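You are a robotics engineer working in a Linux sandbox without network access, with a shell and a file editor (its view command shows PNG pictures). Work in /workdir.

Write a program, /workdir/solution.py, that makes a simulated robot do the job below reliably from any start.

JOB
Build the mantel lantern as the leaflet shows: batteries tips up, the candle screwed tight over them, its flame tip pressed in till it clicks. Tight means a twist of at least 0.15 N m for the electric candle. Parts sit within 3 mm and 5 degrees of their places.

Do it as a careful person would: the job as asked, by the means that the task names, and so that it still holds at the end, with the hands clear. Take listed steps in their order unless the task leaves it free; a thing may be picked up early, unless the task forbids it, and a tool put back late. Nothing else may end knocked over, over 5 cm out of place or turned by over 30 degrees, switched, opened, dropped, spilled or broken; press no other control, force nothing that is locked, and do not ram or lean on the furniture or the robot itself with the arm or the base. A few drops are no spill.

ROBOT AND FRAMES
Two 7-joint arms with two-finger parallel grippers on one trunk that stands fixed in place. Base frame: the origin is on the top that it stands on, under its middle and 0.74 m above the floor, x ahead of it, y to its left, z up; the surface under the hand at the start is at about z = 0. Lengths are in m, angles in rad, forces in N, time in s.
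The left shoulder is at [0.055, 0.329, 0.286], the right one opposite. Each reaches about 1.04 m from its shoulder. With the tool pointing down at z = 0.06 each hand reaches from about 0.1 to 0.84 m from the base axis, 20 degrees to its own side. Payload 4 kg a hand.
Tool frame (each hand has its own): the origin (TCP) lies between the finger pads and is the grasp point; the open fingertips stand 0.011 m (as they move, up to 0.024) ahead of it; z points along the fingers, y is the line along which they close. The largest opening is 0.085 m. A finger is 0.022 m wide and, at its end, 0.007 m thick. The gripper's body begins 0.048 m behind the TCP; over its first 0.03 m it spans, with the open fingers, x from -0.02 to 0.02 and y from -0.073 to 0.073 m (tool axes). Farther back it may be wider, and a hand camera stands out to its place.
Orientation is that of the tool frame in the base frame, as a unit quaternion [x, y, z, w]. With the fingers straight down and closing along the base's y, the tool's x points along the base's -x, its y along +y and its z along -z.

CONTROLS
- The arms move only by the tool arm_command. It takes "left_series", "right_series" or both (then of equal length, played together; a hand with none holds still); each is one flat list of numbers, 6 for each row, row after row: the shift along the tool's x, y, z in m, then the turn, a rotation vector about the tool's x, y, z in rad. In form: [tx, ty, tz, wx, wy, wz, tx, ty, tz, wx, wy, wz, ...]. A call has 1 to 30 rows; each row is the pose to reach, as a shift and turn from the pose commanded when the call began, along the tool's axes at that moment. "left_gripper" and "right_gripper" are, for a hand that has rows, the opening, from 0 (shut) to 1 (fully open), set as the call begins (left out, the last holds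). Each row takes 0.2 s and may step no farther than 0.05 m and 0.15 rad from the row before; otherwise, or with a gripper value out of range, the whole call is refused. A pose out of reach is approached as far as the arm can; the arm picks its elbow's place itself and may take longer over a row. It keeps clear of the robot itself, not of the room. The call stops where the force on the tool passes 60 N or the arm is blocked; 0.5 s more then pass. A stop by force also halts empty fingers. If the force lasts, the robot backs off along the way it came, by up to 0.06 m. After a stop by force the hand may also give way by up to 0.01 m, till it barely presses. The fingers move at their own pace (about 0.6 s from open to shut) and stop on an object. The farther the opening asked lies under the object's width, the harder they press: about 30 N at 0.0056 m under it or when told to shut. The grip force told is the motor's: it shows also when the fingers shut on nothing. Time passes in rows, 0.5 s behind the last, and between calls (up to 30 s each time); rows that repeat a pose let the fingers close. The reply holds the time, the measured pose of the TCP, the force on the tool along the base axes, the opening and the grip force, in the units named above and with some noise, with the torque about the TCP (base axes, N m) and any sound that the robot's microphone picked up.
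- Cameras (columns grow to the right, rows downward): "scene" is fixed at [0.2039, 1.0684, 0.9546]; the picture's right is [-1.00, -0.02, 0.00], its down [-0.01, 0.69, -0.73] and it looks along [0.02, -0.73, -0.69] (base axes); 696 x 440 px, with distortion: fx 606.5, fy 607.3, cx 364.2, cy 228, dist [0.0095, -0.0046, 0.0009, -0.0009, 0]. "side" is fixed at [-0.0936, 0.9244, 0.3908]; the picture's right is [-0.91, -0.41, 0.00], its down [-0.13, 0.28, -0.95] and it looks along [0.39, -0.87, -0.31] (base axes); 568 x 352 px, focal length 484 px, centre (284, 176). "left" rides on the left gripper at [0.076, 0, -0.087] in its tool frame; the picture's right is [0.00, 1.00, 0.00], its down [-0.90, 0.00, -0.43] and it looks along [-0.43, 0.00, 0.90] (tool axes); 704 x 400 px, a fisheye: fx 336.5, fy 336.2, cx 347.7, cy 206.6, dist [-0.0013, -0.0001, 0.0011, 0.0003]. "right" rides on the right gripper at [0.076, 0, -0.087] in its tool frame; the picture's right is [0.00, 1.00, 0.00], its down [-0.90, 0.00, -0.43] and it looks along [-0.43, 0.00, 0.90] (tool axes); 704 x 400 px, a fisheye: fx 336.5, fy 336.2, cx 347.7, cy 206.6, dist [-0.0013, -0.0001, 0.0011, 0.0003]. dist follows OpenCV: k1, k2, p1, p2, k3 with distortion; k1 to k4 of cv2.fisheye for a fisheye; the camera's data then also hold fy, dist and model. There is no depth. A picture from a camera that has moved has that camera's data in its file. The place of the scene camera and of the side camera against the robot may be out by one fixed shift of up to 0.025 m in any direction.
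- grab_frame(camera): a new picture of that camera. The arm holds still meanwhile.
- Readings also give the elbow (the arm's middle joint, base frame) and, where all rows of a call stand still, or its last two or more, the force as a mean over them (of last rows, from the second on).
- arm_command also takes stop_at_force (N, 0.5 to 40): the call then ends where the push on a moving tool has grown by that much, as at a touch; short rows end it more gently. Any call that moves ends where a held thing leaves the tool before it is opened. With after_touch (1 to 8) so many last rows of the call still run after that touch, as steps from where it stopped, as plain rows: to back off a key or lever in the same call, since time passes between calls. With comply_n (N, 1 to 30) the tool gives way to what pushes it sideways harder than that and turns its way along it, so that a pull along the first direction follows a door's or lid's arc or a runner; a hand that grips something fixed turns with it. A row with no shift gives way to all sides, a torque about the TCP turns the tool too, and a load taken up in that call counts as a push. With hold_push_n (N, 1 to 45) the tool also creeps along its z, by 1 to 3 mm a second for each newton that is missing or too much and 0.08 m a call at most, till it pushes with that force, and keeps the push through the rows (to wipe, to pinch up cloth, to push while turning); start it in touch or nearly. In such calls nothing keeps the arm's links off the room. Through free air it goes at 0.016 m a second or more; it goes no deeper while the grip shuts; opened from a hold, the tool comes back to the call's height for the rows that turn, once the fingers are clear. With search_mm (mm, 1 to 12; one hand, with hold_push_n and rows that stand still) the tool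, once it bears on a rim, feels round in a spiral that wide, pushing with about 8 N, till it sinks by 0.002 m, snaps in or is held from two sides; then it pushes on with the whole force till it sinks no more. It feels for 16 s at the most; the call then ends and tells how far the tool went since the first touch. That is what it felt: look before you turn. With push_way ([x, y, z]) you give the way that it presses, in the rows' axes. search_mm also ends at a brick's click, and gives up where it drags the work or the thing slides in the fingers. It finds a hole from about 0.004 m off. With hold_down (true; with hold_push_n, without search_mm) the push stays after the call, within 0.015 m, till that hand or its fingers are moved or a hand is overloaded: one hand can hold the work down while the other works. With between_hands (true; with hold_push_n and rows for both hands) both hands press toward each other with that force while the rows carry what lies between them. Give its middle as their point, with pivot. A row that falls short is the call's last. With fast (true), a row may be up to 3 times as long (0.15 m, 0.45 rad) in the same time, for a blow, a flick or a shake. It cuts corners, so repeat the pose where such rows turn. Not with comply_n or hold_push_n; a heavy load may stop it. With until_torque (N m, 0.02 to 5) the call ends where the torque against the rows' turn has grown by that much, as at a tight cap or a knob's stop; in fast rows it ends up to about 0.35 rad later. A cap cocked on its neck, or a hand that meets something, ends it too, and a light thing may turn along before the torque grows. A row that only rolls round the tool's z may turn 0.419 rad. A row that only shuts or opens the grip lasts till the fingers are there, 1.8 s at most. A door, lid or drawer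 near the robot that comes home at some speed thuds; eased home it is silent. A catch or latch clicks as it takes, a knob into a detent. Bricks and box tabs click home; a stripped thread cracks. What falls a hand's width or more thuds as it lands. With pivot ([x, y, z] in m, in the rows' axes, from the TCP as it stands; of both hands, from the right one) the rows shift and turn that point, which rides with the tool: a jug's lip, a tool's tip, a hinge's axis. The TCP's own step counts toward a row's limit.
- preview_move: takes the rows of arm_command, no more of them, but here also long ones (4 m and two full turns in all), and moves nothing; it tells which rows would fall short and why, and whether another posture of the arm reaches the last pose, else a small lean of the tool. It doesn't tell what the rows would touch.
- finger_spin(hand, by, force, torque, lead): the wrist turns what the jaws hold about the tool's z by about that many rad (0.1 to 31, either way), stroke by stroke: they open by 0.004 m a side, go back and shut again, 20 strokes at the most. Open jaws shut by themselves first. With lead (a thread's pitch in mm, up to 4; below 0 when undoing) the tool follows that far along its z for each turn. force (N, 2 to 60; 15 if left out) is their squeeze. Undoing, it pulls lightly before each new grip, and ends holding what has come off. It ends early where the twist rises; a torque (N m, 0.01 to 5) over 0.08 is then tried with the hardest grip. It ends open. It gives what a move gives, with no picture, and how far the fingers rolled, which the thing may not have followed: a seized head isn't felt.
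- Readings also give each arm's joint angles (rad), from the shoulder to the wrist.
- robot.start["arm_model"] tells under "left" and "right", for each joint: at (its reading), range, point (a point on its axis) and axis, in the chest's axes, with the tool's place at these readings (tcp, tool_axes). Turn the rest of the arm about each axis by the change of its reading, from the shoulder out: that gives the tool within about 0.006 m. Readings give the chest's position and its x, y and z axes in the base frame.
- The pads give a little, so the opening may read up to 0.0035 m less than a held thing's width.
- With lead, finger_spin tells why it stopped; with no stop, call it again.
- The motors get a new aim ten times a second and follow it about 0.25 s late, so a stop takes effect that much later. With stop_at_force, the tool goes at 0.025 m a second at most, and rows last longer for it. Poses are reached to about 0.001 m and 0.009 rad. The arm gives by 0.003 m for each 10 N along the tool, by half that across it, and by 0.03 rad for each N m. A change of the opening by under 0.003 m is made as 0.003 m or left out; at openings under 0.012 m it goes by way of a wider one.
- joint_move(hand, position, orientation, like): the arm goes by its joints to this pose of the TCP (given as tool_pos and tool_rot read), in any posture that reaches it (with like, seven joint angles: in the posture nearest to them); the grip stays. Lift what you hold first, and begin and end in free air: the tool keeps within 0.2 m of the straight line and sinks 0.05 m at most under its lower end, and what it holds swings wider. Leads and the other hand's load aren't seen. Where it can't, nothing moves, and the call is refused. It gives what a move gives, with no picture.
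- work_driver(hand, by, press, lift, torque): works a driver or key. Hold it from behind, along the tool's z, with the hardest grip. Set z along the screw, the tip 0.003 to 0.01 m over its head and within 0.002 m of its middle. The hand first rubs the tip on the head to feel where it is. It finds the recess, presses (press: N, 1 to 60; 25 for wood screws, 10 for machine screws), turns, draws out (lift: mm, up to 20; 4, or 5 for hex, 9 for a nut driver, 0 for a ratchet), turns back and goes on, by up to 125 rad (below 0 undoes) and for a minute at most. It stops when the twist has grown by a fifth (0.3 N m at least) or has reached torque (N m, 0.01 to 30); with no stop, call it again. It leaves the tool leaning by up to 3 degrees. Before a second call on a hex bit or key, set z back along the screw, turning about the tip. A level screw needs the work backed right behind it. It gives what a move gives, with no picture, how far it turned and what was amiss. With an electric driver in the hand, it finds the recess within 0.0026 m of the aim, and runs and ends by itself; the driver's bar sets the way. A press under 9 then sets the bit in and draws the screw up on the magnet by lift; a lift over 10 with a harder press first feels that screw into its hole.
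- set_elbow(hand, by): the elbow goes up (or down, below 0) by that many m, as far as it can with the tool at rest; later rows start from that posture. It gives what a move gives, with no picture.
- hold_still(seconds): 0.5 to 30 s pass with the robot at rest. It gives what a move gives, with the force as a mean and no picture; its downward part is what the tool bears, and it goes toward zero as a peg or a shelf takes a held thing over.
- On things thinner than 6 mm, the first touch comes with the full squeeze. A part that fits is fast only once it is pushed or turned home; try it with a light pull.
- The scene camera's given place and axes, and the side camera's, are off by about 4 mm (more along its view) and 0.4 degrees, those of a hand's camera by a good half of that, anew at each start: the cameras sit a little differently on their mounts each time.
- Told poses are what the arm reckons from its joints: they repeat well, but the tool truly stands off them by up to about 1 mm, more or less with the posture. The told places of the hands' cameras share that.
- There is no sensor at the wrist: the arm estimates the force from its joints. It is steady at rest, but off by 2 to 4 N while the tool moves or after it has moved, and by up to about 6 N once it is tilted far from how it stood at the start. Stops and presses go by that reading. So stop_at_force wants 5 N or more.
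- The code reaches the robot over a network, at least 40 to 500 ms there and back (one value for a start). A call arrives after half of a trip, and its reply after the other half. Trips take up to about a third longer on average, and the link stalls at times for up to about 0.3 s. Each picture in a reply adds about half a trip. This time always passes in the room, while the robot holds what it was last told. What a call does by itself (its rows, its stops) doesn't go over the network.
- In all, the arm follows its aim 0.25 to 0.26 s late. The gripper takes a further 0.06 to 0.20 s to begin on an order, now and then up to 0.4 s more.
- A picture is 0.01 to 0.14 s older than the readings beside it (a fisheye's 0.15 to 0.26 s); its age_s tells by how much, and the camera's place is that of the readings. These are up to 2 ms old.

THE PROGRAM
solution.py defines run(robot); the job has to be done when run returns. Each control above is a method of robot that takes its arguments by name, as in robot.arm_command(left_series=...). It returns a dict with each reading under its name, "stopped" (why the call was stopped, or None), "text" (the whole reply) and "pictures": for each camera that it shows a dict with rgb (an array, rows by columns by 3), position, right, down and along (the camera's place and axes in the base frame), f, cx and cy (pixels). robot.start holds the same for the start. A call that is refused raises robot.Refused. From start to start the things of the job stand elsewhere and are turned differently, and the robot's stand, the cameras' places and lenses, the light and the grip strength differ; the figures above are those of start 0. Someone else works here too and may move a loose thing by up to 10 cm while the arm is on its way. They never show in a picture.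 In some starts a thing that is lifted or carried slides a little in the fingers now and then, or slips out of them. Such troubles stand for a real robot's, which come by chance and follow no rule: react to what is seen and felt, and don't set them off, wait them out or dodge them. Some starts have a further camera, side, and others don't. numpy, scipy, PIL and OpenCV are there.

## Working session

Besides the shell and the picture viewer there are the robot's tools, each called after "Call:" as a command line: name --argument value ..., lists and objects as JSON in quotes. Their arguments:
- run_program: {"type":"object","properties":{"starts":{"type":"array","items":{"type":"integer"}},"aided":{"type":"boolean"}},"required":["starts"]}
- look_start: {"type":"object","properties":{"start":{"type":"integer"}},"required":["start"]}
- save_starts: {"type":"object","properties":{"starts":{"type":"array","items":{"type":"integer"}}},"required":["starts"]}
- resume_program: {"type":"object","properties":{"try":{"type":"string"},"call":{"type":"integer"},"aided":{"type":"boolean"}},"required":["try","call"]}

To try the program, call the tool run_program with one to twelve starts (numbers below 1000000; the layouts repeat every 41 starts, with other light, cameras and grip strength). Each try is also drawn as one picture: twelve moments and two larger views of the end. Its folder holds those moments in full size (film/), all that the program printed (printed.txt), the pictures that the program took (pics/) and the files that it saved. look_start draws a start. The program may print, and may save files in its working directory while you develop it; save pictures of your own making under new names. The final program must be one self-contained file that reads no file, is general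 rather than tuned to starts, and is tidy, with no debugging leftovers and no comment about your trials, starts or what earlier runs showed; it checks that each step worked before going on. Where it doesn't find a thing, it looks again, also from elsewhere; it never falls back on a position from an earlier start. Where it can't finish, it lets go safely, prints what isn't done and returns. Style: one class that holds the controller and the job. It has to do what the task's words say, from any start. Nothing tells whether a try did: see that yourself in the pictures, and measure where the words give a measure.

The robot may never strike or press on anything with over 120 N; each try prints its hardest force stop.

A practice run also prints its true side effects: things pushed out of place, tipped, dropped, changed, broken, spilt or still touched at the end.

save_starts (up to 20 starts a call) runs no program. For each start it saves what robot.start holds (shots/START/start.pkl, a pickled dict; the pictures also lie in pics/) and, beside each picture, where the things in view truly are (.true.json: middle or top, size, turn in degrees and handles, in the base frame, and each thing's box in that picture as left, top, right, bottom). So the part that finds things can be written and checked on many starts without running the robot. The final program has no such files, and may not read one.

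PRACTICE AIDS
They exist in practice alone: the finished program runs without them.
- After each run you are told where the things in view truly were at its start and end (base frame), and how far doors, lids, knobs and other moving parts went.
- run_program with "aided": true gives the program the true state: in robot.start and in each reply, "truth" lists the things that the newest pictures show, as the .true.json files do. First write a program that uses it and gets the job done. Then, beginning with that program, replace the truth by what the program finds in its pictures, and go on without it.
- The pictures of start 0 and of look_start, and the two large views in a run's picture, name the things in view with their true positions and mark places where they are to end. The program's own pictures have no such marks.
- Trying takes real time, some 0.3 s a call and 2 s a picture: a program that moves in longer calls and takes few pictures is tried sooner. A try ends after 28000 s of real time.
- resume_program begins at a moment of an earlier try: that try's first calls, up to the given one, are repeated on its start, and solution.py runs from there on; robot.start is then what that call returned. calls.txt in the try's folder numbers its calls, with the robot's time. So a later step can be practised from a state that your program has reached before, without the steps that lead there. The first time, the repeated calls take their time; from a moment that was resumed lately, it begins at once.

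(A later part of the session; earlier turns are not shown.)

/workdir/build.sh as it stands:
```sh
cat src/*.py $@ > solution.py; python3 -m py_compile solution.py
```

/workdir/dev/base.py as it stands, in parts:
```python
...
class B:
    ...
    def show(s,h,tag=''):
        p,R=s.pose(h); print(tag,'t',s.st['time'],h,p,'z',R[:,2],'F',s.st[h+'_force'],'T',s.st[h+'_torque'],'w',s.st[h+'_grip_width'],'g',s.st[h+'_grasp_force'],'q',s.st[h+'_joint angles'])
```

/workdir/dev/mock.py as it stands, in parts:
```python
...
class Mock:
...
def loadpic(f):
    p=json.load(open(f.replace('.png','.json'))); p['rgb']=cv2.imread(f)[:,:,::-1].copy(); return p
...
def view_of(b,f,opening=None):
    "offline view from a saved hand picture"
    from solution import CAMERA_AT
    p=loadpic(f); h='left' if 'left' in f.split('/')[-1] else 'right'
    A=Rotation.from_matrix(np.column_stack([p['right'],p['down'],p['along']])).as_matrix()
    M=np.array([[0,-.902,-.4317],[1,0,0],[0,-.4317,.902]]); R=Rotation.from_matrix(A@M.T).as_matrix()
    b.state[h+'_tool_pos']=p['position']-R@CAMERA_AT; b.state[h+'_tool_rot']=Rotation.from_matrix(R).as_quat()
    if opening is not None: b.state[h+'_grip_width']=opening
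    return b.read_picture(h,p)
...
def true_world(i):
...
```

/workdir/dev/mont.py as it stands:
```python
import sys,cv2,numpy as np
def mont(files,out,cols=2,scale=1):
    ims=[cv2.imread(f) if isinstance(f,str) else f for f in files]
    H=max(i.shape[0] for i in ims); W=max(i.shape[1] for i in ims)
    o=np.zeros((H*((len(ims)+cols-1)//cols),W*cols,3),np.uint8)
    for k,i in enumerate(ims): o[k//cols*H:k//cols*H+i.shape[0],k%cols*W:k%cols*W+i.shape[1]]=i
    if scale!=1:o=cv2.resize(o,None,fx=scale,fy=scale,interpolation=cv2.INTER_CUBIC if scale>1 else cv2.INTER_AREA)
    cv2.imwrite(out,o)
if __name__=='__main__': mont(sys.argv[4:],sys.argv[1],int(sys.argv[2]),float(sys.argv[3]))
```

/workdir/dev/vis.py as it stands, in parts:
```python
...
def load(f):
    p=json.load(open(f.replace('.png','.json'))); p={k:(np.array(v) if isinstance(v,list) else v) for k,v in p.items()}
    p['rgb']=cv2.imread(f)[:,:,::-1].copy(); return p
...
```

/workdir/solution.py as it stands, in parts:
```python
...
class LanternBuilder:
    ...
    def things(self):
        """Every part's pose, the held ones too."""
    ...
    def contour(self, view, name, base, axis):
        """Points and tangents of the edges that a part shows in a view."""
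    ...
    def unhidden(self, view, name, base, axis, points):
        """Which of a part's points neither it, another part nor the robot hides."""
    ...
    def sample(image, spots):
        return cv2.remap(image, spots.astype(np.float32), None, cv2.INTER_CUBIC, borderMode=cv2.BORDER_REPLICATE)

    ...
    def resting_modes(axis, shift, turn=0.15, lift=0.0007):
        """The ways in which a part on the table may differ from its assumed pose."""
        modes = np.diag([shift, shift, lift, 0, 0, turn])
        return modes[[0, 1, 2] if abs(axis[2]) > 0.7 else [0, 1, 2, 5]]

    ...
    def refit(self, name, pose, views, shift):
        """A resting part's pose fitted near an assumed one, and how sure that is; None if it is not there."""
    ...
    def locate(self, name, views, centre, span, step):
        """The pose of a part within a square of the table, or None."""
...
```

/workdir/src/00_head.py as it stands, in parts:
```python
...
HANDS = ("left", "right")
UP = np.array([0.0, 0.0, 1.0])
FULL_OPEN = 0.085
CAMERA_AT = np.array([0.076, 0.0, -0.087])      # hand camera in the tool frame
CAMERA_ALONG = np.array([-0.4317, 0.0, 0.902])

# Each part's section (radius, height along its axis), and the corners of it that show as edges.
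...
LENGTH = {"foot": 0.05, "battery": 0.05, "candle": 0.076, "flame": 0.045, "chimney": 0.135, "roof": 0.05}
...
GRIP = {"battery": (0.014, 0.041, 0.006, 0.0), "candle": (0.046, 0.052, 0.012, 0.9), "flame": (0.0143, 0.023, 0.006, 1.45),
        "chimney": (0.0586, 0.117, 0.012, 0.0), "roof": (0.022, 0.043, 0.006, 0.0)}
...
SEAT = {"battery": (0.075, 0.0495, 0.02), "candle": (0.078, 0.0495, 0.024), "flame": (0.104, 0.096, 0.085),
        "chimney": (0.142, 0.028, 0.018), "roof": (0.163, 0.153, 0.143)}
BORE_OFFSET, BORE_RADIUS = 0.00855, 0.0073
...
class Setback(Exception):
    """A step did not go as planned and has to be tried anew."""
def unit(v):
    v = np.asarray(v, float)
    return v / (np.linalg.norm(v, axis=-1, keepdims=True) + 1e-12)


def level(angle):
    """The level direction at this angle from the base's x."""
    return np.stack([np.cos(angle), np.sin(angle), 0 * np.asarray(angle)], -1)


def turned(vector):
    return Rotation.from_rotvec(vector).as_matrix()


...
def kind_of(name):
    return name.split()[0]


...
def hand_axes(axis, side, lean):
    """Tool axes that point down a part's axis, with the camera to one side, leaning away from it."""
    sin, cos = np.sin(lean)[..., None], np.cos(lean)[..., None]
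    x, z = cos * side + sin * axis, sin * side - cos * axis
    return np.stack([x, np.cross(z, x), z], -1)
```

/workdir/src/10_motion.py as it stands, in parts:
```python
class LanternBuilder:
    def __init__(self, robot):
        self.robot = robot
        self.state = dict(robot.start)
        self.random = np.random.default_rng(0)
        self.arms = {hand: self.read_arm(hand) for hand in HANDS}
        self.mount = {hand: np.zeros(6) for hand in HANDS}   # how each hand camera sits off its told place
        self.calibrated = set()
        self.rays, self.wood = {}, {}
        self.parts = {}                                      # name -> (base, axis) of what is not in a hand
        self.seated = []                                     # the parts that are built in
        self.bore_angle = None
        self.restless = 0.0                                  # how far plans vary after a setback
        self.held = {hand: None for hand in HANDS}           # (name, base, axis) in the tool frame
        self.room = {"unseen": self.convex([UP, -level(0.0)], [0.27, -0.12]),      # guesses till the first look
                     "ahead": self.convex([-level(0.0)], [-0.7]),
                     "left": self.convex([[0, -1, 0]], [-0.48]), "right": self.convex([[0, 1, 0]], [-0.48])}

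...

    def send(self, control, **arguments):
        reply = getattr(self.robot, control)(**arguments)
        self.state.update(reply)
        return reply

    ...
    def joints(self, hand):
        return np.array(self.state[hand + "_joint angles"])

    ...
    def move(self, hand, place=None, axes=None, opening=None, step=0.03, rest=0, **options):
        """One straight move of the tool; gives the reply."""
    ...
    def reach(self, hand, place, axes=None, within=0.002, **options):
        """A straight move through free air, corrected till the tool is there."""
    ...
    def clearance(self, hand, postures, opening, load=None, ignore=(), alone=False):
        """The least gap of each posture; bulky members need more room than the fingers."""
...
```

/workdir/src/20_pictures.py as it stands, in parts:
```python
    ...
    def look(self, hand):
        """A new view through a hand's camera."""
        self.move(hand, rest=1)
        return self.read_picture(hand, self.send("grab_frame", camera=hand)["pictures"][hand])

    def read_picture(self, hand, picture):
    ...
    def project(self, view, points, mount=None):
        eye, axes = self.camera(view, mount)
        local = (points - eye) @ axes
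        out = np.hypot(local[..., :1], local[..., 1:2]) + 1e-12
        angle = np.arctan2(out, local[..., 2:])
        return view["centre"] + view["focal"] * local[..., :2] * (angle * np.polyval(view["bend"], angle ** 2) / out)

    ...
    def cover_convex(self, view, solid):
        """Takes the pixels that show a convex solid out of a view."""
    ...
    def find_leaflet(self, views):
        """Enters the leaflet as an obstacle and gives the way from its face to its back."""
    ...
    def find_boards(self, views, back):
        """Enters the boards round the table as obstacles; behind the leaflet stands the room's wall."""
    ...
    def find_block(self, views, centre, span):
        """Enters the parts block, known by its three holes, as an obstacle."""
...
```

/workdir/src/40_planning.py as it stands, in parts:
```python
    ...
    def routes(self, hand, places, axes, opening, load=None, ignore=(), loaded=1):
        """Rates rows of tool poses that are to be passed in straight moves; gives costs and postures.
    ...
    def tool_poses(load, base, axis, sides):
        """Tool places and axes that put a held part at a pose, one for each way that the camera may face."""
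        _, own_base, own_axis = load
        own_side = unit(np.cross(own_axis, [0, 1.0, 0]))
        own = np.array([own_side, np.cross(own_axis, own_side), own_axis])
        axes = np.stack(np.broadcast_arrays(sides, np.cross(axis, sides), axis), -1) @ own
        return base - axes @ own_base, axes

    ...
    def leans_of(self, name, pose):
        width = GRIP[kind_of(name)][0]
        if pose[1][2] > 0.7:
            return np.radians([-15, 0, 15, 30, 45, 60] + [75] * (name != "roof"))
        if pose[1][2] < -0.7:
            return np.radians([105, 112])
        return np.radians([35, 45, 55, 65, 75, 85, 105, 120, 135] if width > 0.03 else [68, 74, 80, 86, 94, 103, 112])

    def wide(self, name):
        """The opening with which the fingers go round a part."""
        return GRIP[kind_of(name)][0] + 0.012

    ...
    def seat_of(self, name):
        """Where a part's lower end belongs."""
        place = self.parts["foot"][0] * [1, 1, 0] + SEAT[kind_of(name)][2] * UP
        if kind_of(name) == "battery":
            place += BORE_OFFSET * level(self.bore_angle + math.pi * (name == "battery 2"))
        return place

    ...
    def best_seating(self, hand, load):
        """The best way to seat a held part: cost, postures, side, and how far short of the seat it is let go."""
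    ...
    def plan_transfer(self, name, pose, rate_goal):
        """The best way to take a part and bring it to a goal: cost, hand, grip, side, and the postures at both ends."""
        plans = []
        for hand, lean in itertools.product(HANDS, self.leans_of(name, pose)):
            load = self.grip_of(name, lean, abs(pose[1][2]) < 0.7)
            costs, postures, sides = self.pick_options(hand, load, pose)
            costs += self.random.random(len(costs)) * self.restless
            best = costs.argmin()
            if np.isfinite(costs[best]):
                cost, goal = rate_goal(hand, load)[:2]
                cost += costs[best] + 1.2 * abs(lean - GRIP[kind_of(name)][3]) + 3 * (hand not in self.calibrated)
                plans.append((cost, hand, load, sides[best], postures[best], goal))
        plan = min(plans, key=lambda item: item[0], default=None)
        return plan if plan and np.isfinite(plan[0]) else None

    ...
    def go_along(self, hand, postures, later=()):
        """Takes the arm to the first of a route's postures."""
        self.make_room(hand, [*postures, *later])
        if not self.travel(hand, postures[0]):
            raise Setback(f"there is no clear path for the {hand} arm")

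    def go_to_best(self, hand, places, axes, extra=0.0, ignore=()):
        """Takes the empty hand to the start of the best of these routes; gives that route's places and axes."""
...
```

```bash
cd /workdir && python3 - <<'E'
s=open('src/40_planning.py').read()
s=s.replace("[68, 74, 80, 86, 94, 103, 112]","[74, 80, 86, 94, 103, 110]")
s=s.replace(" + 3 * (hand not in self.calibrated)","")
s=s.replace("1.2 * abs(lean - GRIP[kind_of(name)][3])","1.5 * abs(lean - GRIP[kind_of(name)][3])")
open('src/40_planning.py','w').write(s)
E
cat > src/50_looking.py <<'E'

    # ------------------------------------------------------------------ looking round

    def look_round(self, hand, place):
        """Three views from above a place, each to another side."""
        outward = math.atan2(*(place - self.arms[hand]["point"][1])[1::-1])
        sides = level(outward + np.array([[-2.1, 0, 2.1], [2.1, 0, -2.1]]))
        places, axes = self.go_to_best(hand, np.tile(place, (2, 3, 1)), hand_axes(UP, sides, np.zeros((2, 3))))
        views = []
        for turn in axes:
            self.move(hand, place, turn, opening=0)
            views.append(self.look(hand))
        return views

    def survey(self):
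        """The first look at the whole table: the room, then the parts."""
        views = [self.read_picture(hand, self.state["pictures"][hand]) for hand in HANDS if hand in self.state["pictures"]]
        stations = {hand: np.array([0.4, 0.2 * sign, 0.37]) for hand, sign in zip(HANDS, (1, -1))}
        for hand in HANDS:
            self.move(hand, np.r_[self.pose(hand)[0][:2], 0.37])
        for hand in sorted(HANDS, key=lambda hand: np.linalg.norm(self.pose(hand)[0] - stations[HANDS[hand == "left"]])):
            views += self.look_round(hand, stations[hand])
        self.room = {}
        back = self.find_leaflet(views)
        for view in views * ("leaflet" in self.room):
            self.cover_convex(view, self.room["leaflet"])
        self.find_boards(views, back)
        self.find_all(views)
        return views

    def find_all(self, views):
        """Enters the block and every loose part that these views of the table show."""
        self.find_block(views, TABLE_MIDDLE, TABLE_SPAN)
        held = [load[0] for load in self.held.values() if load]
        for name in ["foot"] + STEPS[::-1]:
            if name not in self.seated + held:
                fitted = name in self.parts and self.refit(name, self.parts[name], views, 0.004)
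                self.enter(name, fitted[0] if fitted else self.locate(name, views, TABLE_MIDDLE, TABLE_SPAN, 0.004))

    def enter(self, name, pose):
        """Notes a part's pose, or that it is missing; what is built in goes with the foot."""
        if pose is None:
            self.missing.add(name)
            if name != "foot":
                self.parts.pop(name, None)
            return
        if name == "foot":
            for other in self.seated:
                self.parts[other] = self.parts[other][0] + (pose[0] - self.parts[name][0]) * [1, 1, 0], self.parts[other][1]
        self.missing.discard(name)
        self.parts[name] = pose

    def search(self, name):
        """Looks for a part from more and more places till it is found."""
        views = []
        for x, y in ((0.4, 0.2), (0.4, -0.2), (0.6, 0.1), (0.6, -0.15), (0.28, 0.05), (0.3, -0.05), (0.42, 0.4), (0.42, -0.4)):
            hand = HANDS[y < 0]
            try:
                if not self.held[hand]:
                    views = views[-6:] + self.look_round(hand, np.array([x, y, 0.36]) + self.random.normal(0, 0.01, 3))
            except Setback:
                continue
            if len(views) >= 6 or self.held[HANDS[hand == "left"]]:
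                self.find_all(views)
                if name not in self.missing:
                    return
        raise Setback(f"the {name} is nowhere to be seen")

    def confirm(self, name, views):
        """A part's exact pose in close views; a part that has gone from its place is a setback."""
        before = self.parts[name]
        fitted = self.refit(name, before, views, 0.004)
        half = LENGTH[kind_of(name)] / 2
        pose = fitted[0] if fitted else self.locate(name, views[-1:], before[0] + half * before[1], 0.13, 0.002)
        self.enter(name, pose)
        if pose is None or np.linalg.norm(pose[0] + half * pose[1] - before[0] - half * before[1]) > 0.012 or pose[1] @ before[1] < 0.96:
            raise Setback(f"the {name} is not where it was")
        return pose

    def find_bores(self, views):
        """The angle of the line through the battery holder's two bores."""
        angles = np.radians(np.arange(0, 180, 0.5)) + (self.bore_angle or 0) - math.pi / 2
        spokes, score = level(np.arange(24) * math.pi / 12), np.zeros(len(angles))
        base = self.parts["foot"][0] + SEAT["battery"][1] * UP
        for view, sign in itertools.product(views, (-1, 1)):
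            middles = base + sign * BORE_OFFSET * level(angles)[:, None]
            inner, outer = (self.sample(view["light"], self.project(view, middles + (BORE_RADIUS + k) * spokes)) for k in (-0.001, 0.001))
            shown = self.unhidden(view, "foot", *self.parts["foot"], (middles + BORE_RADIUS * spokes).reshape(-1, 3))
            score += (np.clip(outer - inner, -0.2, 0.8) * shown.reshape(inner.shape)).sum(1)
        return angles[np.convolve(score, np.hanning(9), "same").argmax()]

    def calibrate(self, hand):
        """Finds how the hand's camera sits, from views of the foot with the hand rolled to several sides."""
        leans, angles = (a.ravel() for a in np.meshgrid([0, 0.35, 0.7], np.radians(np.arange(0, 360, 20))))
        stops = ((0.24, 0), (0.11, 0), (0.11, 1), (0.11, 2), (0.24, 2))
        first = hand_axes(UP, level(angles), leans)
        places = np.stack([self.parts["foot"][0] + 0.02 * UP - far * first[:, :, 2] for far, _ in stops], 1)
        axes = np.stack([first @ turned(roll * math.pi / 2 * UP) for _, roll in stops], 1)
        self.move(hand, opening=0.06)
        views = []
        for place, turn in zip(*self.go_to_best(hand, places, axes, 2 * leans)):
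            self.reach(hand, place, turn, within=0.01)
            views.append(self.look(hand))
            if len(views) == 1:
                self.confirm("foot", views)
        pose = self.fit("foot", self.parts["foot"], views, self.resting_modes(UP, 0.005), calibrate=True)[0]
        strengths = [self.strength(view, *(a[None] for a in self.contour(view, "foot", *pose))).mean() for view in views]
        self.note("calibrated", hand, self.mount[hand], pose, np.array(strengths))
        if min(strengths) < 0.45:
            self.mount[hand] = np.zeros(6)
            raise Setback("the views of the foot do not agree")
        self.calibrated.add(hand)
        self.enter("foot", pose)
        self.bore_angle = self.find_bores(views)

    def check_load(self, hand, view):
        """Measures how a held part sits in the fingers; tells whether it has slid much."""
        name, own_base, own_axis = self.held[hand]
        place, axes = self.pose(hand)
        pose = self.things()[name]
        lever = pose[0] + pose[1] * LENGTH[kind_of(name)] / 2 - place - 0.015 * axes[:, 2]
        modes = np.array([np.r_[axes[:, 0], 0, 0, 0], np.r_[axes[:, 2], 0, 0, 0],
                          np.r_[np.cross(axes[:, 1], lever), axes[:, 1]], np.r_[axes[:, 1], 0, 0, 0],
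                          np.r_[np.cross(np.cross(axes[:, 1], pose[1]), lever), np.cross(axes[:, 1], pose[1])]])
        firm, strength = self.fit(name, pose, [view], modes * np.array([[0.0004], [0.0004], [0.01], [0.0003], [0.006]]), scan=False)
        slid, better = self.fit(name, pose, [view], modes * np.array([[0.004], [0.004], [0.08], [0.0003], [0.012]]))
        base, axis = slid if better > strength + 0.025 else firm
        self.held[hand] = name, (base - place) @ axes, axis @ axes
        self.note("load", name, self.held[hand][1] - own_base, self.held[hand][2] - own_axis, strength, better)
        return np.linalg.norm(base - pose[0]) > 0.008 or axis @ pose[1] < 0.99
E
cat > src/60_handling.py <<'E'

    # ------------------------------------------------------------------ handling

    def pick(self, hand, load, side, postures, later):
        """Takes a resting part, looking at it twice on the way."""
        name = load[0]
        width = GRIP[kind_of(name)][0]
        self.move(hand, opening=self.wide(name))
        self.go_along(hand, postures, later)
        views = []
        for _ in range(2):
            views.append(self.look(hand))
            base, axis = self.confirm(name, views[-1:])
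            place, axes = self.tool_poses(load, base, axis, unit(side - (side @ axis) * axis))
            self.reach(hand, place - 0.028 * axes[:, 2], axes, within=0.0008)
        small = width < 0.02 and abs(axis[2]) < 0.7
        if small:
            place = place - 0.004 * UP
        stopped = self.move(hand, place, axes, step=0.002 if small else 0.004, stop_at_force=6)["stopped"]
        if stopped and np.linalg.norm(self.pose(hand)[0] - place) > 0.004 + 0.004 * small:
            raise Setback(f"the fingers met something on their way to the {name}")
        if small:
            base = base + (self.pose(hand)[0][2] - place[2] - 0.0028) * UP * bool(stopped)
            self.move(hand, self.pose(hand)[0] + 0.0012 * UP)
        self.note("grasp", stopped, self.pose(hand)[0] - place)
        self.move(hand, opening=max(0, width - 0.012))
        if not width - 0.005 < self.opening(hand) < width + 0.004:
            self.move(hand, opening=self.wide(name))
            raise Setback(f"the fingers did not close on the {name}")
        place, axes = self.pose(hand)
        own_base, own_axis = (base - place) @ axes * [1, 0, 1], unit(axis @ axes * [1, 0, 1])
        self.held[hand] = name, own_base, own_axis
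        del self.parts[name]
        self.move(hand, place + 0.02 * (UP - axes[:, 2]), step=0.015)

    def bring(self, hand, base, side, within=0.002):
        """Holds the load upright with its lower end at a place."""
        self.reach(hand, *self.tool_poses(self.held[hand], base, UP, side), within=within)

    def lower(self, hand, height, step, force):
        """Lowers the load's base to a height, or till it bears on something; gives the height it got to."""
        name = self.held[hand][0]
        drop = self.things()[name][0][2] - height
        reply = self.move(hand, self.pose(hand)[0] - drop * UP, step=step, stop_at_force=force)
        self.note("lower", name, height, self.things()[name][0], reply["stopped"], np.array(self.state[hand + "_force"]))
        return self.things()[name][0][2]

    def let_go(self, hand):
        name = self.held[hand][0]
        self.parts[name], self.held[hand] = self.things()[name], None
        self.move(hand, opening=GRIP[kind_of(name)][0] + 0.007)
        place, axes = self.pose(hand)
        self.move(hand, place + 0.05 * unit(UP - 2 * axes[:, :, 2] if False else UP - 2 * axes[:, 2]), step=0.015)

    def aim(self, name, view):
        """Where a part's seat is, by a view of what it goes onto."""
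        self.confirm("foot", [view])
        if kind_of(name) == "battery":
            self.bore_angle = self.find_bores([view])
            self.note("bores", math.degrees(self.bore_angle))
        seat = self.seat_of(name)
        below = {"flame": "candle", "roof": "chimney"}.get(name)
        if below:
            self.parts[below], strength = self.fit(below, self.parts[below], [view], self.resting_modes(UP, 0.001))
            self.note("below", below, self.parts[below][0] - self.parts["foot"][0], strength)
            seat[:2] = self.parts[below][0][:2]
        return seat

    def seat(self, hand):
        """Puts the held part into its seat and lets it go."""
        name = self.held[hand][0]
        over, entry, depth = SEAT[kind_of(name)]
        cost, postures, side, short = self.best_seating(hand, self.held[hand])
        if not np.isfinite(cost):
            raise Setback(f"the {name} cannot be seated from this grip")
        self.go_along(hand, postures)
        view = self.look(hand)
        slid = self.check_load(hand, view)
        seat = self.aim(name, view) * [1, 1, 0]
        if slid:
            raise Setback(f"the {name} slid in the fingers")
        self.bring(hand, seat + over * UP, side)
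        if self.check_load(hand, self.look(hand)):
            raise Setback(f"the {name} slid in the fingers")
        start = over
        for ahead, aside in ((0, 0), (1, 0), (-1, 0), (0, 1), (0, -1), (2, 0), (-2, 0)):
            offset = 0.0012 * (ahead * side + aside * np.cross(UP, side))
            self.bring(hand, seat + offset + start * UP, side, within=0.0004)
            height = self.lower(hand, entry + 0.003, 0.004, 7) if start > entry + 0.006 else start
            if height < entry + 0.006:
                height = self.lower(hand, max(entry - 0.008, depth + short - 0.001), 0.0012, 7)
            if height < entry - 0.003:
                height = self.lower(hand, depth + short - 0.002 * (not short), 0.003, 12)
                break
            start = height + 0.004
            self.look(hand)
            self.move(hand, self.pose(hand)[0] + 0.004 * UP)
        else:
            raise Setback(f"the {name} did not go into its seat")
        self.let_go(hand)
        self.parts[name] = seat + depth * UP, UP
        self.seated.append(name)
        self.look(hand)

    def above(self, name, heights, opening, rolls):
        """Takes an empty hand, pointing down, above a built-in part; gives the hand and its axes."""
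        place = self.parts[name][0] * [1, 1, 0]
        stops = [(height, 0) for height in heights] + [(heights[-1], roll) for roll in rolls]
        first = hand_axes(UP, level(np.radians(np.arange(0, 360, 15))), np.zeros(24))
        places = np.tile([place + height * UP for height, _ in stops], (24, 1, 1))
        axes = np.stack([first @ turned(roll * UP) for _, roll in stops], 1)
        costs = {hand: self.routes(hand, places, axes, opening, ignore=self.seated)[0].min() for hand in HANDS}
        hand = min(costs, key=costs.get)
        self.move(hand, opening=opening)
        return hand, self.go_to_best(hand, places, axes, ignore=self.seated)[1][0]

    def tighten(self):
        """Screws the candle down till the twist rises."""
        hand, axes = self.above("candle", (0.16, 0.095), 0.066, (1.5, 3.0, 4.5))
        view = self.look(hand)
        place = self.aim("flame", view) * [1, 1, 0]
        self.reach(hand, place + 0.13 * UP, axes, within=0.0006)
        self.move(hand, place + 0.095 * UP, axes, step=0.005, stop_at_force=7)
        self.note(self.joints(hand))
        for _ in range(3):
            reply = self.send("finger_spin", hand=hand, by=15, force=15, torque=0.3, lead=2)
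            self.note(reply["text"][-700:])
            if "twist" in (reply["stopped"] or ""):
                break
        self.move(hand, self.pose(hand)[0] + 0.06 * UP)
        self.parts["candle"] = place + 0.02 * UP, UP
        self.look(hand)

    def press_flame(self):
        hand, axes = self.above("flame", (0.2, 0.15), 0.0, ())
        self.look(hand)
        place = self.parts["flame"][0] * [1, 1, 0] + 0.0035 * axes[:, 1]
        self.reach(hand, place + 0.17 * UP, axes, within=0.0006)
        for force in (6, 20, 35):
            reply = self.move(hand, place + 0.145 * UP, axes, step=0.0012, stop_at_force=force)
            self.note(reply["text"][:900])
        self.move(hand, self.pose(hand)[0] + 0.04 * UP)
        self.look(hand)
E
cat > src/70_job.py <<'E'

    # ------------------------------------------------------------------ the job

    def install(self, name):
        """Takes a part, unless it is in a hand, and seats it."""
        if "foot" in self.missing:
            self.search("foot")
        holders = [hand for hand in HANDS if self.held[hand]]
        if not holders:
            if name not in self.parts:
                self.search(name)
            plan = self.plan_transfer(name, self.parts[name], self.best_seating)
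            if not plan:
                raise Setback(f"the {name} cannot be taken")
            self.note("plan", name, *plan[:2], plan[2][2], plan[3])
            self.pick(*plan[1:])
            holders = plan[1:2]
        self.seat(holders[0])

    def withdraw(self):
        """Backs each hand away from whatever it is close to."""
        for hand in HANDS:
            if self.clearance(hand, self.joints(hand)[None], self.opening(hand), self.held[hand])[0] < 0.008:
                place, axes = self.pose(hand)
                self.move(hand, place + 0.04 * (UP if self.held[hand] else unit(UP - 2 * axes[:, 2])), step=0.015)

    def persist(self, step, *arguments):
        """Tries a step till it works, a little differently after each setback."""
        for tried in range(2):
            self.restless = 0.25 * tried
            try:
                return step(*arguments)
            except Setback as setback:
                print("Setback:", setback)
                reason = setback
                self.withdraw()
        raise reason

    def build(self):
        try:
            views = self.persist(self.survey)
            if "foot" in self.missing:
                self.search("foot")
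            for hand in HANDS:
                self.persist(self.calibrate, hand)
            self.find_all(views)
            for name in STEPS:
                self.persist(self.install, name)
                if name == "candle":
                    self.persist(self.tighten)
                if name == "flame":
                    self.persist(self.press_flame)
        except Setback as setback:
            print("Not done:", setback)


def run(robot):
    LanternBuilder(robot).build()
E
python3 - <<'E'
s=open('/workdir/src/60_handling.py').read()
s=s.replace("UP - 2 * axes[:, :, 2] if False else ","")
open('/workdir/src/60_handling.py','w').write(s)
s=open('/workdir/src/00_head.py').read()
s=s.replace('''CAMERA_AT = np.array([0.076, 0.0, -0.087])      # hand camera in the tool frame
CAMERA_ALONG = np.array([-0.4317, 0.0, 0.902])
''','''STEPS = ["battery 1", "battery 2", "candle", "flame", "chimney", "roof"]
TABLE_MIDDLE, TABLE_SPAN = (0.42, 0.0), 0.62       # the square that the arms can reach
''')
open('/workdir/src/00_head.py','w').write(s)
s=open('/workdir/src/10_motion.py').read()
s=s.replace("        self.bore_angle = None\n","        self.missing = set()\n        self.bore_angle = None\n")
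open('/workdir/src/10_motion.py','w').write(s)
s=open('/workdir/src/20_pictures.py').read()
s=s.replace('''        return self.read_picture(hand, self.send("grab_frame", camera=hand)["pictures"][hand])
''','''        view = self.read_picture(hand, self.send("grab_frame", camera=hand)["pictures"][hand])
        if "leaflet" in self.room:
            self.cover_convex(view, self.room["leaflet"])
        self.dump(view)
        return view
''')
open('/workdir/src/20_pictures.py','w').write(s)
s=open('/workdir/src/10_motion.py').read()
s=s.replace("    def send(self","""    def dump(self, view):
        import pickle
        self.views = getattr(self, "views", 0) + 1
        keep = {k: getattr(self, k) for k in ("mount", "calibrated", "parts", "held", "seated", "room", "bore_angle", "missing", "wood")}
        keep["state"] = {k: v for k, v in self.state.items() if k != "pictures"}
        keep["hand"] = view["hand"]
        pickle.dump(keep, open(f"view_{self.views:03d}.pkl", "wb"))
        print(f"  view {self.views} {view['hand']}")

    def send(self""")
open('/workdir/src/10_motion.py','w').write(s)
s=open('/workdir/dev/mock.py').read()
s=s.replace("    from solution import CAMERA_AT\n","    CAMERA_AT=np.array([.076,0,-.087])\n")
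open('/workdir/dev/mock.py','w').write(s)
E
./build.sh; python3 -m pyflakes solution.py 2>/dev/null; cat > dev/t9.py <<'E'
from mock import *
import solution
from solution import *
# dry run with a blind mock: pictures and fits are replaced by the truth
class Dry(LanternBuilder):
    def look(s,h): return {'hand':h}
    def confirm(s,n,v): return s.parts[n]
    def find_bores(s,v): return s.bore_angle
    def check_load(s,h,v): return False
    def fit(s,n,p,*a,**k): return p,1
    def note(s,*a): pass
    def opening(s,h): return max(s.state[h+'_grip_width'],s.w)
    w=0
    def pick(s,h,load,*a): s.w=GRIP[kind_of(load[0])][0]; super().pick(h,load,*a)
    def let_go(s,h): s.w=0; super().let_go(h)
solution.LanternBuilder=Dry
Mock.finger_spin=lambda s,**k:{'stopped':'twist','text':''}
for i in map(int,sys.argv[1:]):
    b=true_world(i); t=time.time(); n=0
    try:
        for n in STEPS:
            b.install(n)
            if n=='candle': b.tighten()
            if n=='flame': b.press_flame()
        print(i,'ok',len(b.robot.log),'t%.0f'%(time.time()-t))
    except Setback as e: print(i,n,e)
E
python3 dev/t9.py 4 6 10
```

```text
4 ok 31 t15
6 ok 28 t15
10 ok 35 t14
```

Call:
run_program --starts '[4]'

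```text
start 4: the program ran to its end; ended at 208 s after 116 calls; force stops 0; side effects: none; picture: runs/016_start4/film.png
truly, at the start (base frame, m): lantern foot middle [0.448, -0.013, 0.025], turned -99.0 degrees; battery middle [0.76, -0.063, 0.025], turned 175.0 degrees; battery middle [0.553, -0.031, 0.025], turned -61.0 degrees; frosted glass chimney middle [0.061, 0.168, 0.068], turned 24.0 degrees; lantern roof middle [0.284, 0.025, 0.025], turned -122.0 degrees; electric candle middle [0.574, 0.276, 0.023], turned -103.0 degrees; flame tip middle [0.629, -0.043, 0.007], turned -4.0 degrees; leaflet middle [0.52, -0.277, 0.133], turned 164.0 degrees; parts block middle [0.635, 0.06, 0.009], turned -180.0 degrees
truly, at the end (base frame, m): lantern foot middle [0.448, -0.013, 0.025], turned -99.0 degrees; battery middle [0.76, -0.063, 0.025], turned 175.0 degrees; battery middle [0.45, -0.005, 0.045], turned -44.0 degrees; frosted glass chimney middle [0.061, 0.168, 0.068], turned 24.0 degrees; lantern roof middle [0.284, 0.025, 0.025], turned -122.0 degrees; electric candle middle [0.574, 0.276, 0.023], turned -103.0 degrees; flame tip middle [0.629, -0.043, 0.007], turned -4.0 degrees; parts block middle [0.635, 0.06, 0.009], turned -180.0 degrees; leaflet middle [0.52, -0.277, 0.133], turned 164.0 degrees
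 0.8043
[99] refit candle [0.5648 0.2399 0.0212 0.2291 0.9734 0.    ] 0.7452 1.0003
[99] refit battery 2 [ 0.7605 -0.0632 -0.0018  0.      0.      1.    ] 0.7527 1.01
[99] refit battery 1 [ 0.5538 -0.0304 -0.0019  0.      0.      1.    ] 0.7481 0.9855
[99] plan battery 1 1.3617 right [ 0.  0. -1.] [-0.5   -0.866  0.   ]
  view 17 right
[113] refit battery 1 [ 0.5524 -0.031  -0.0029  0.      0.      1.    ] 0.7257 0.668
  view 18 right
[115] refit battery 1 [ 0.5528 -0.0304 -0.0044  0.      0.      1.    ] 0.7335 0.7138
[118] grasp None [-0.0002  0.0003  0.0003]
  view 19 right
[122] load battery 1 [-0.0009  0.0002 -0.0001] [0.012  0.0011 0.0001] 0.6896 0.6894
[122] refit foot [ 0.4473 -0.0133 -0.0027  0.      0.      1.    ] 0.6981 0.9076
[122] bores 80.5
  view 20 right
[126] load battery 1 [ 0.0002 -0.0002  0.    ] [-0.0029  0.003  -0.    ] 0.6321 0.6532
[130] lower battery 1 0.0525 [ 0.4491 -0.0038  0.0525] None [ 1.7 -0.5  0.7]
[133] lower battery 1 0.0415 [ 0.4486 -0.0041  0.0417] None [2.  1.4 2.1]
[135] lower battery 1 0.018 [ 0.4491 -0.0042  0.0171] None [ 2.8  1.5 -0.5]
  view 21 right
[138] plan battery 2 2.4458 right [ 0.2588  0.     -0.9659] [0.9781 0.2079 0.    ]
  view 22 right
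[150] refit battery 2 [ 0.7603 -0.063  -0.0022  0.      0.      1.    ] 0.6174 0.2169
[150] refit battery 2 [ 7.606e-01 -6.310e-02 -3.000e-04  0.000e+00  0.000e+00  1.000e+00] 0.6071 0.2169
Setback: the battery 2 is not where it was
  view 23 left
  view 24 left
  view 25 left
  view 26 right
  view 27 right
  view 28 right
[190] refit foot [ 0.4484 -0.0125 -0.0031  0.      0.      1.    ] 0.6619 0.9597
[190] refit roof [ 0.2838  0.0257 -0.0021  0.      0.      1.    ] 0.7249 0.9529
[190] refit chimney [6.160e-02 1.685e-01 1.000e-04 0.000e+00 0.000e+00 1.000e+00] 0.575 0.9499
[190] refit flame [ 0.631  -0.0199  0.0045 -0.0069 -1.      0.    ] 0.6692 0.8003
[190] refit candle [0.5649 0.2399 0.0205 0.2259 0.9742 0.    ] 0.7614 0.9929
[190] refit battery 2 [ 0.7603 -0.063  -0.0015  0.      0.      1.    ] 0.7524 1.01
[190] plan battery 2 2.4493 left [ 0.2588  0.     -0.9659] [ 0.9135 -0.4067  0.    ]
  view 29 left
[208] refit battery 2 [ 0.7601 -0.0631 -0.0018  0.      0.      1.    ] 0.5848 0.2169
[208] refit battery 2 [ 7.603e-01 -6.330e-02 -2.000e-04  0.000e+00  0.000e+00  1.000e+00] 0.5704 0.2169
[208] refit battery 2 [ 0.7165 -0.0781  0.007   0.8937  0.4487  0.    ] 0.4692 0.4149
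Setback: the battery 2 is not where it was
Not done: the battery 2 is not where it was
```

```bash
cd /workdir && ls runs/016_start4 | head -8; grep -a calibrated runs/016_start4/printed.txt; ls runs/016_start4/pics/*.png | tr '\n' ' ' | sed 's#runs/016_start4/pics/##g'; cat >> dev/mock.py <<'E'
def replay(run,k):
    "builder state and view at view number k of a run"
    from solution import LanternBuilder
    run=glob.glob(f'runs/{run}*')[0]; i=int(run.split('start')[1])%41
    r=Mock(i if i<30 else 0); b=r.b=getattr(replay,'b',None) or LanternBuilder(r); replay.b=b; b.note=lambda *w:print(*[np.round(np.hstack(x),4) if isinstance(x,(tuple,np.ndarray)) else x for x in w])
    d=pickle.load(open(f'{run}/view_{k:03d}.pkl','rb')); h=d.pop('hand'); b.rays={}
    for n,v in d.items(): setattr(b,n,v)
    f=[f for f in sorted(glob.glob(run+'/pics/*.png')) if '/000_' not in f][k-1]
    v=b.read_picture(h,loadpic(f))
    if 'leaflet' in b.room: b.cover_convex(v,b.room['leaflet'])
    return b,v
def full(b,v,things=None):
    im=np.clip(v['image']**2/255,0,255)[...,::-1].astype(np.uint8).copy()
    for n,p in (b.things() if things is None else things).items():
        for a in b.project(v,b.contour(v,n,*p)[0]): cv2.circle(im,tuple(np.round(a).astype(int)),0,(0,255,0),-1)
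    return im
E
cat > dev/sv.py <<'E'
# python3 dev/sv.py run scale cols views... : views with the believed contours
from mock import *
from mont import mont
ims=[]
for k in sys.argv[4:]:
    b,v=replay(sys.argv[1],int(k)); im=full(b,v)[:,70:634]; cv2.putText(im,k,(5,20),0,.6,(0,255,255),2); ims.append(im)
mont(ims,'v/a.png',int(sys.argv[3]),float(sys.argv[2]))
E
python3 dev/sv.py 016 1 3 12 13 17 19 20 22
```

```text
calls.txt
film
film.png
pics
printed.txt
solution.py
view_001.pkl
view_002.pkl
[68] calibrated left [ 0.0007 -0.0008 -0.0001 -0.0054  0.0032  0.0016] [ 4.48e-01 -1.19e-02 -8.00e-04  0.00e+00  0.00e+00  1.00e+00] [0.7003 0.6466 0.6881 0.6792 0.7218]
[99] calibrated right [ 0.002  -0.0018 -0.0022 -0.0077 -0.0033 -0.0019] [ 0.4477 -0.0127 -0.0021  0.      0.      1.    ] [0.691  0.6509 0.7026 0.6758 0.7033]
000_left.png 000_right.png 000_scene.png 000_side.png 007_left.png 011_left.png 015_left.png 020_right.png 023_right.png 027_right.png 035_left.png 038_left.png 042_left.png 046_left.png 049_left.png 057_right.png 060_right.png 064_right.png 068_right.png 071_right.png 076_right.png 079_right.png 088_right.png 091_right.png 104_right.png 109_right.png 115_left.png 118_left.png 122_left.png 127_right.png 130_right.png 134_right.png 140_left.png 
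```

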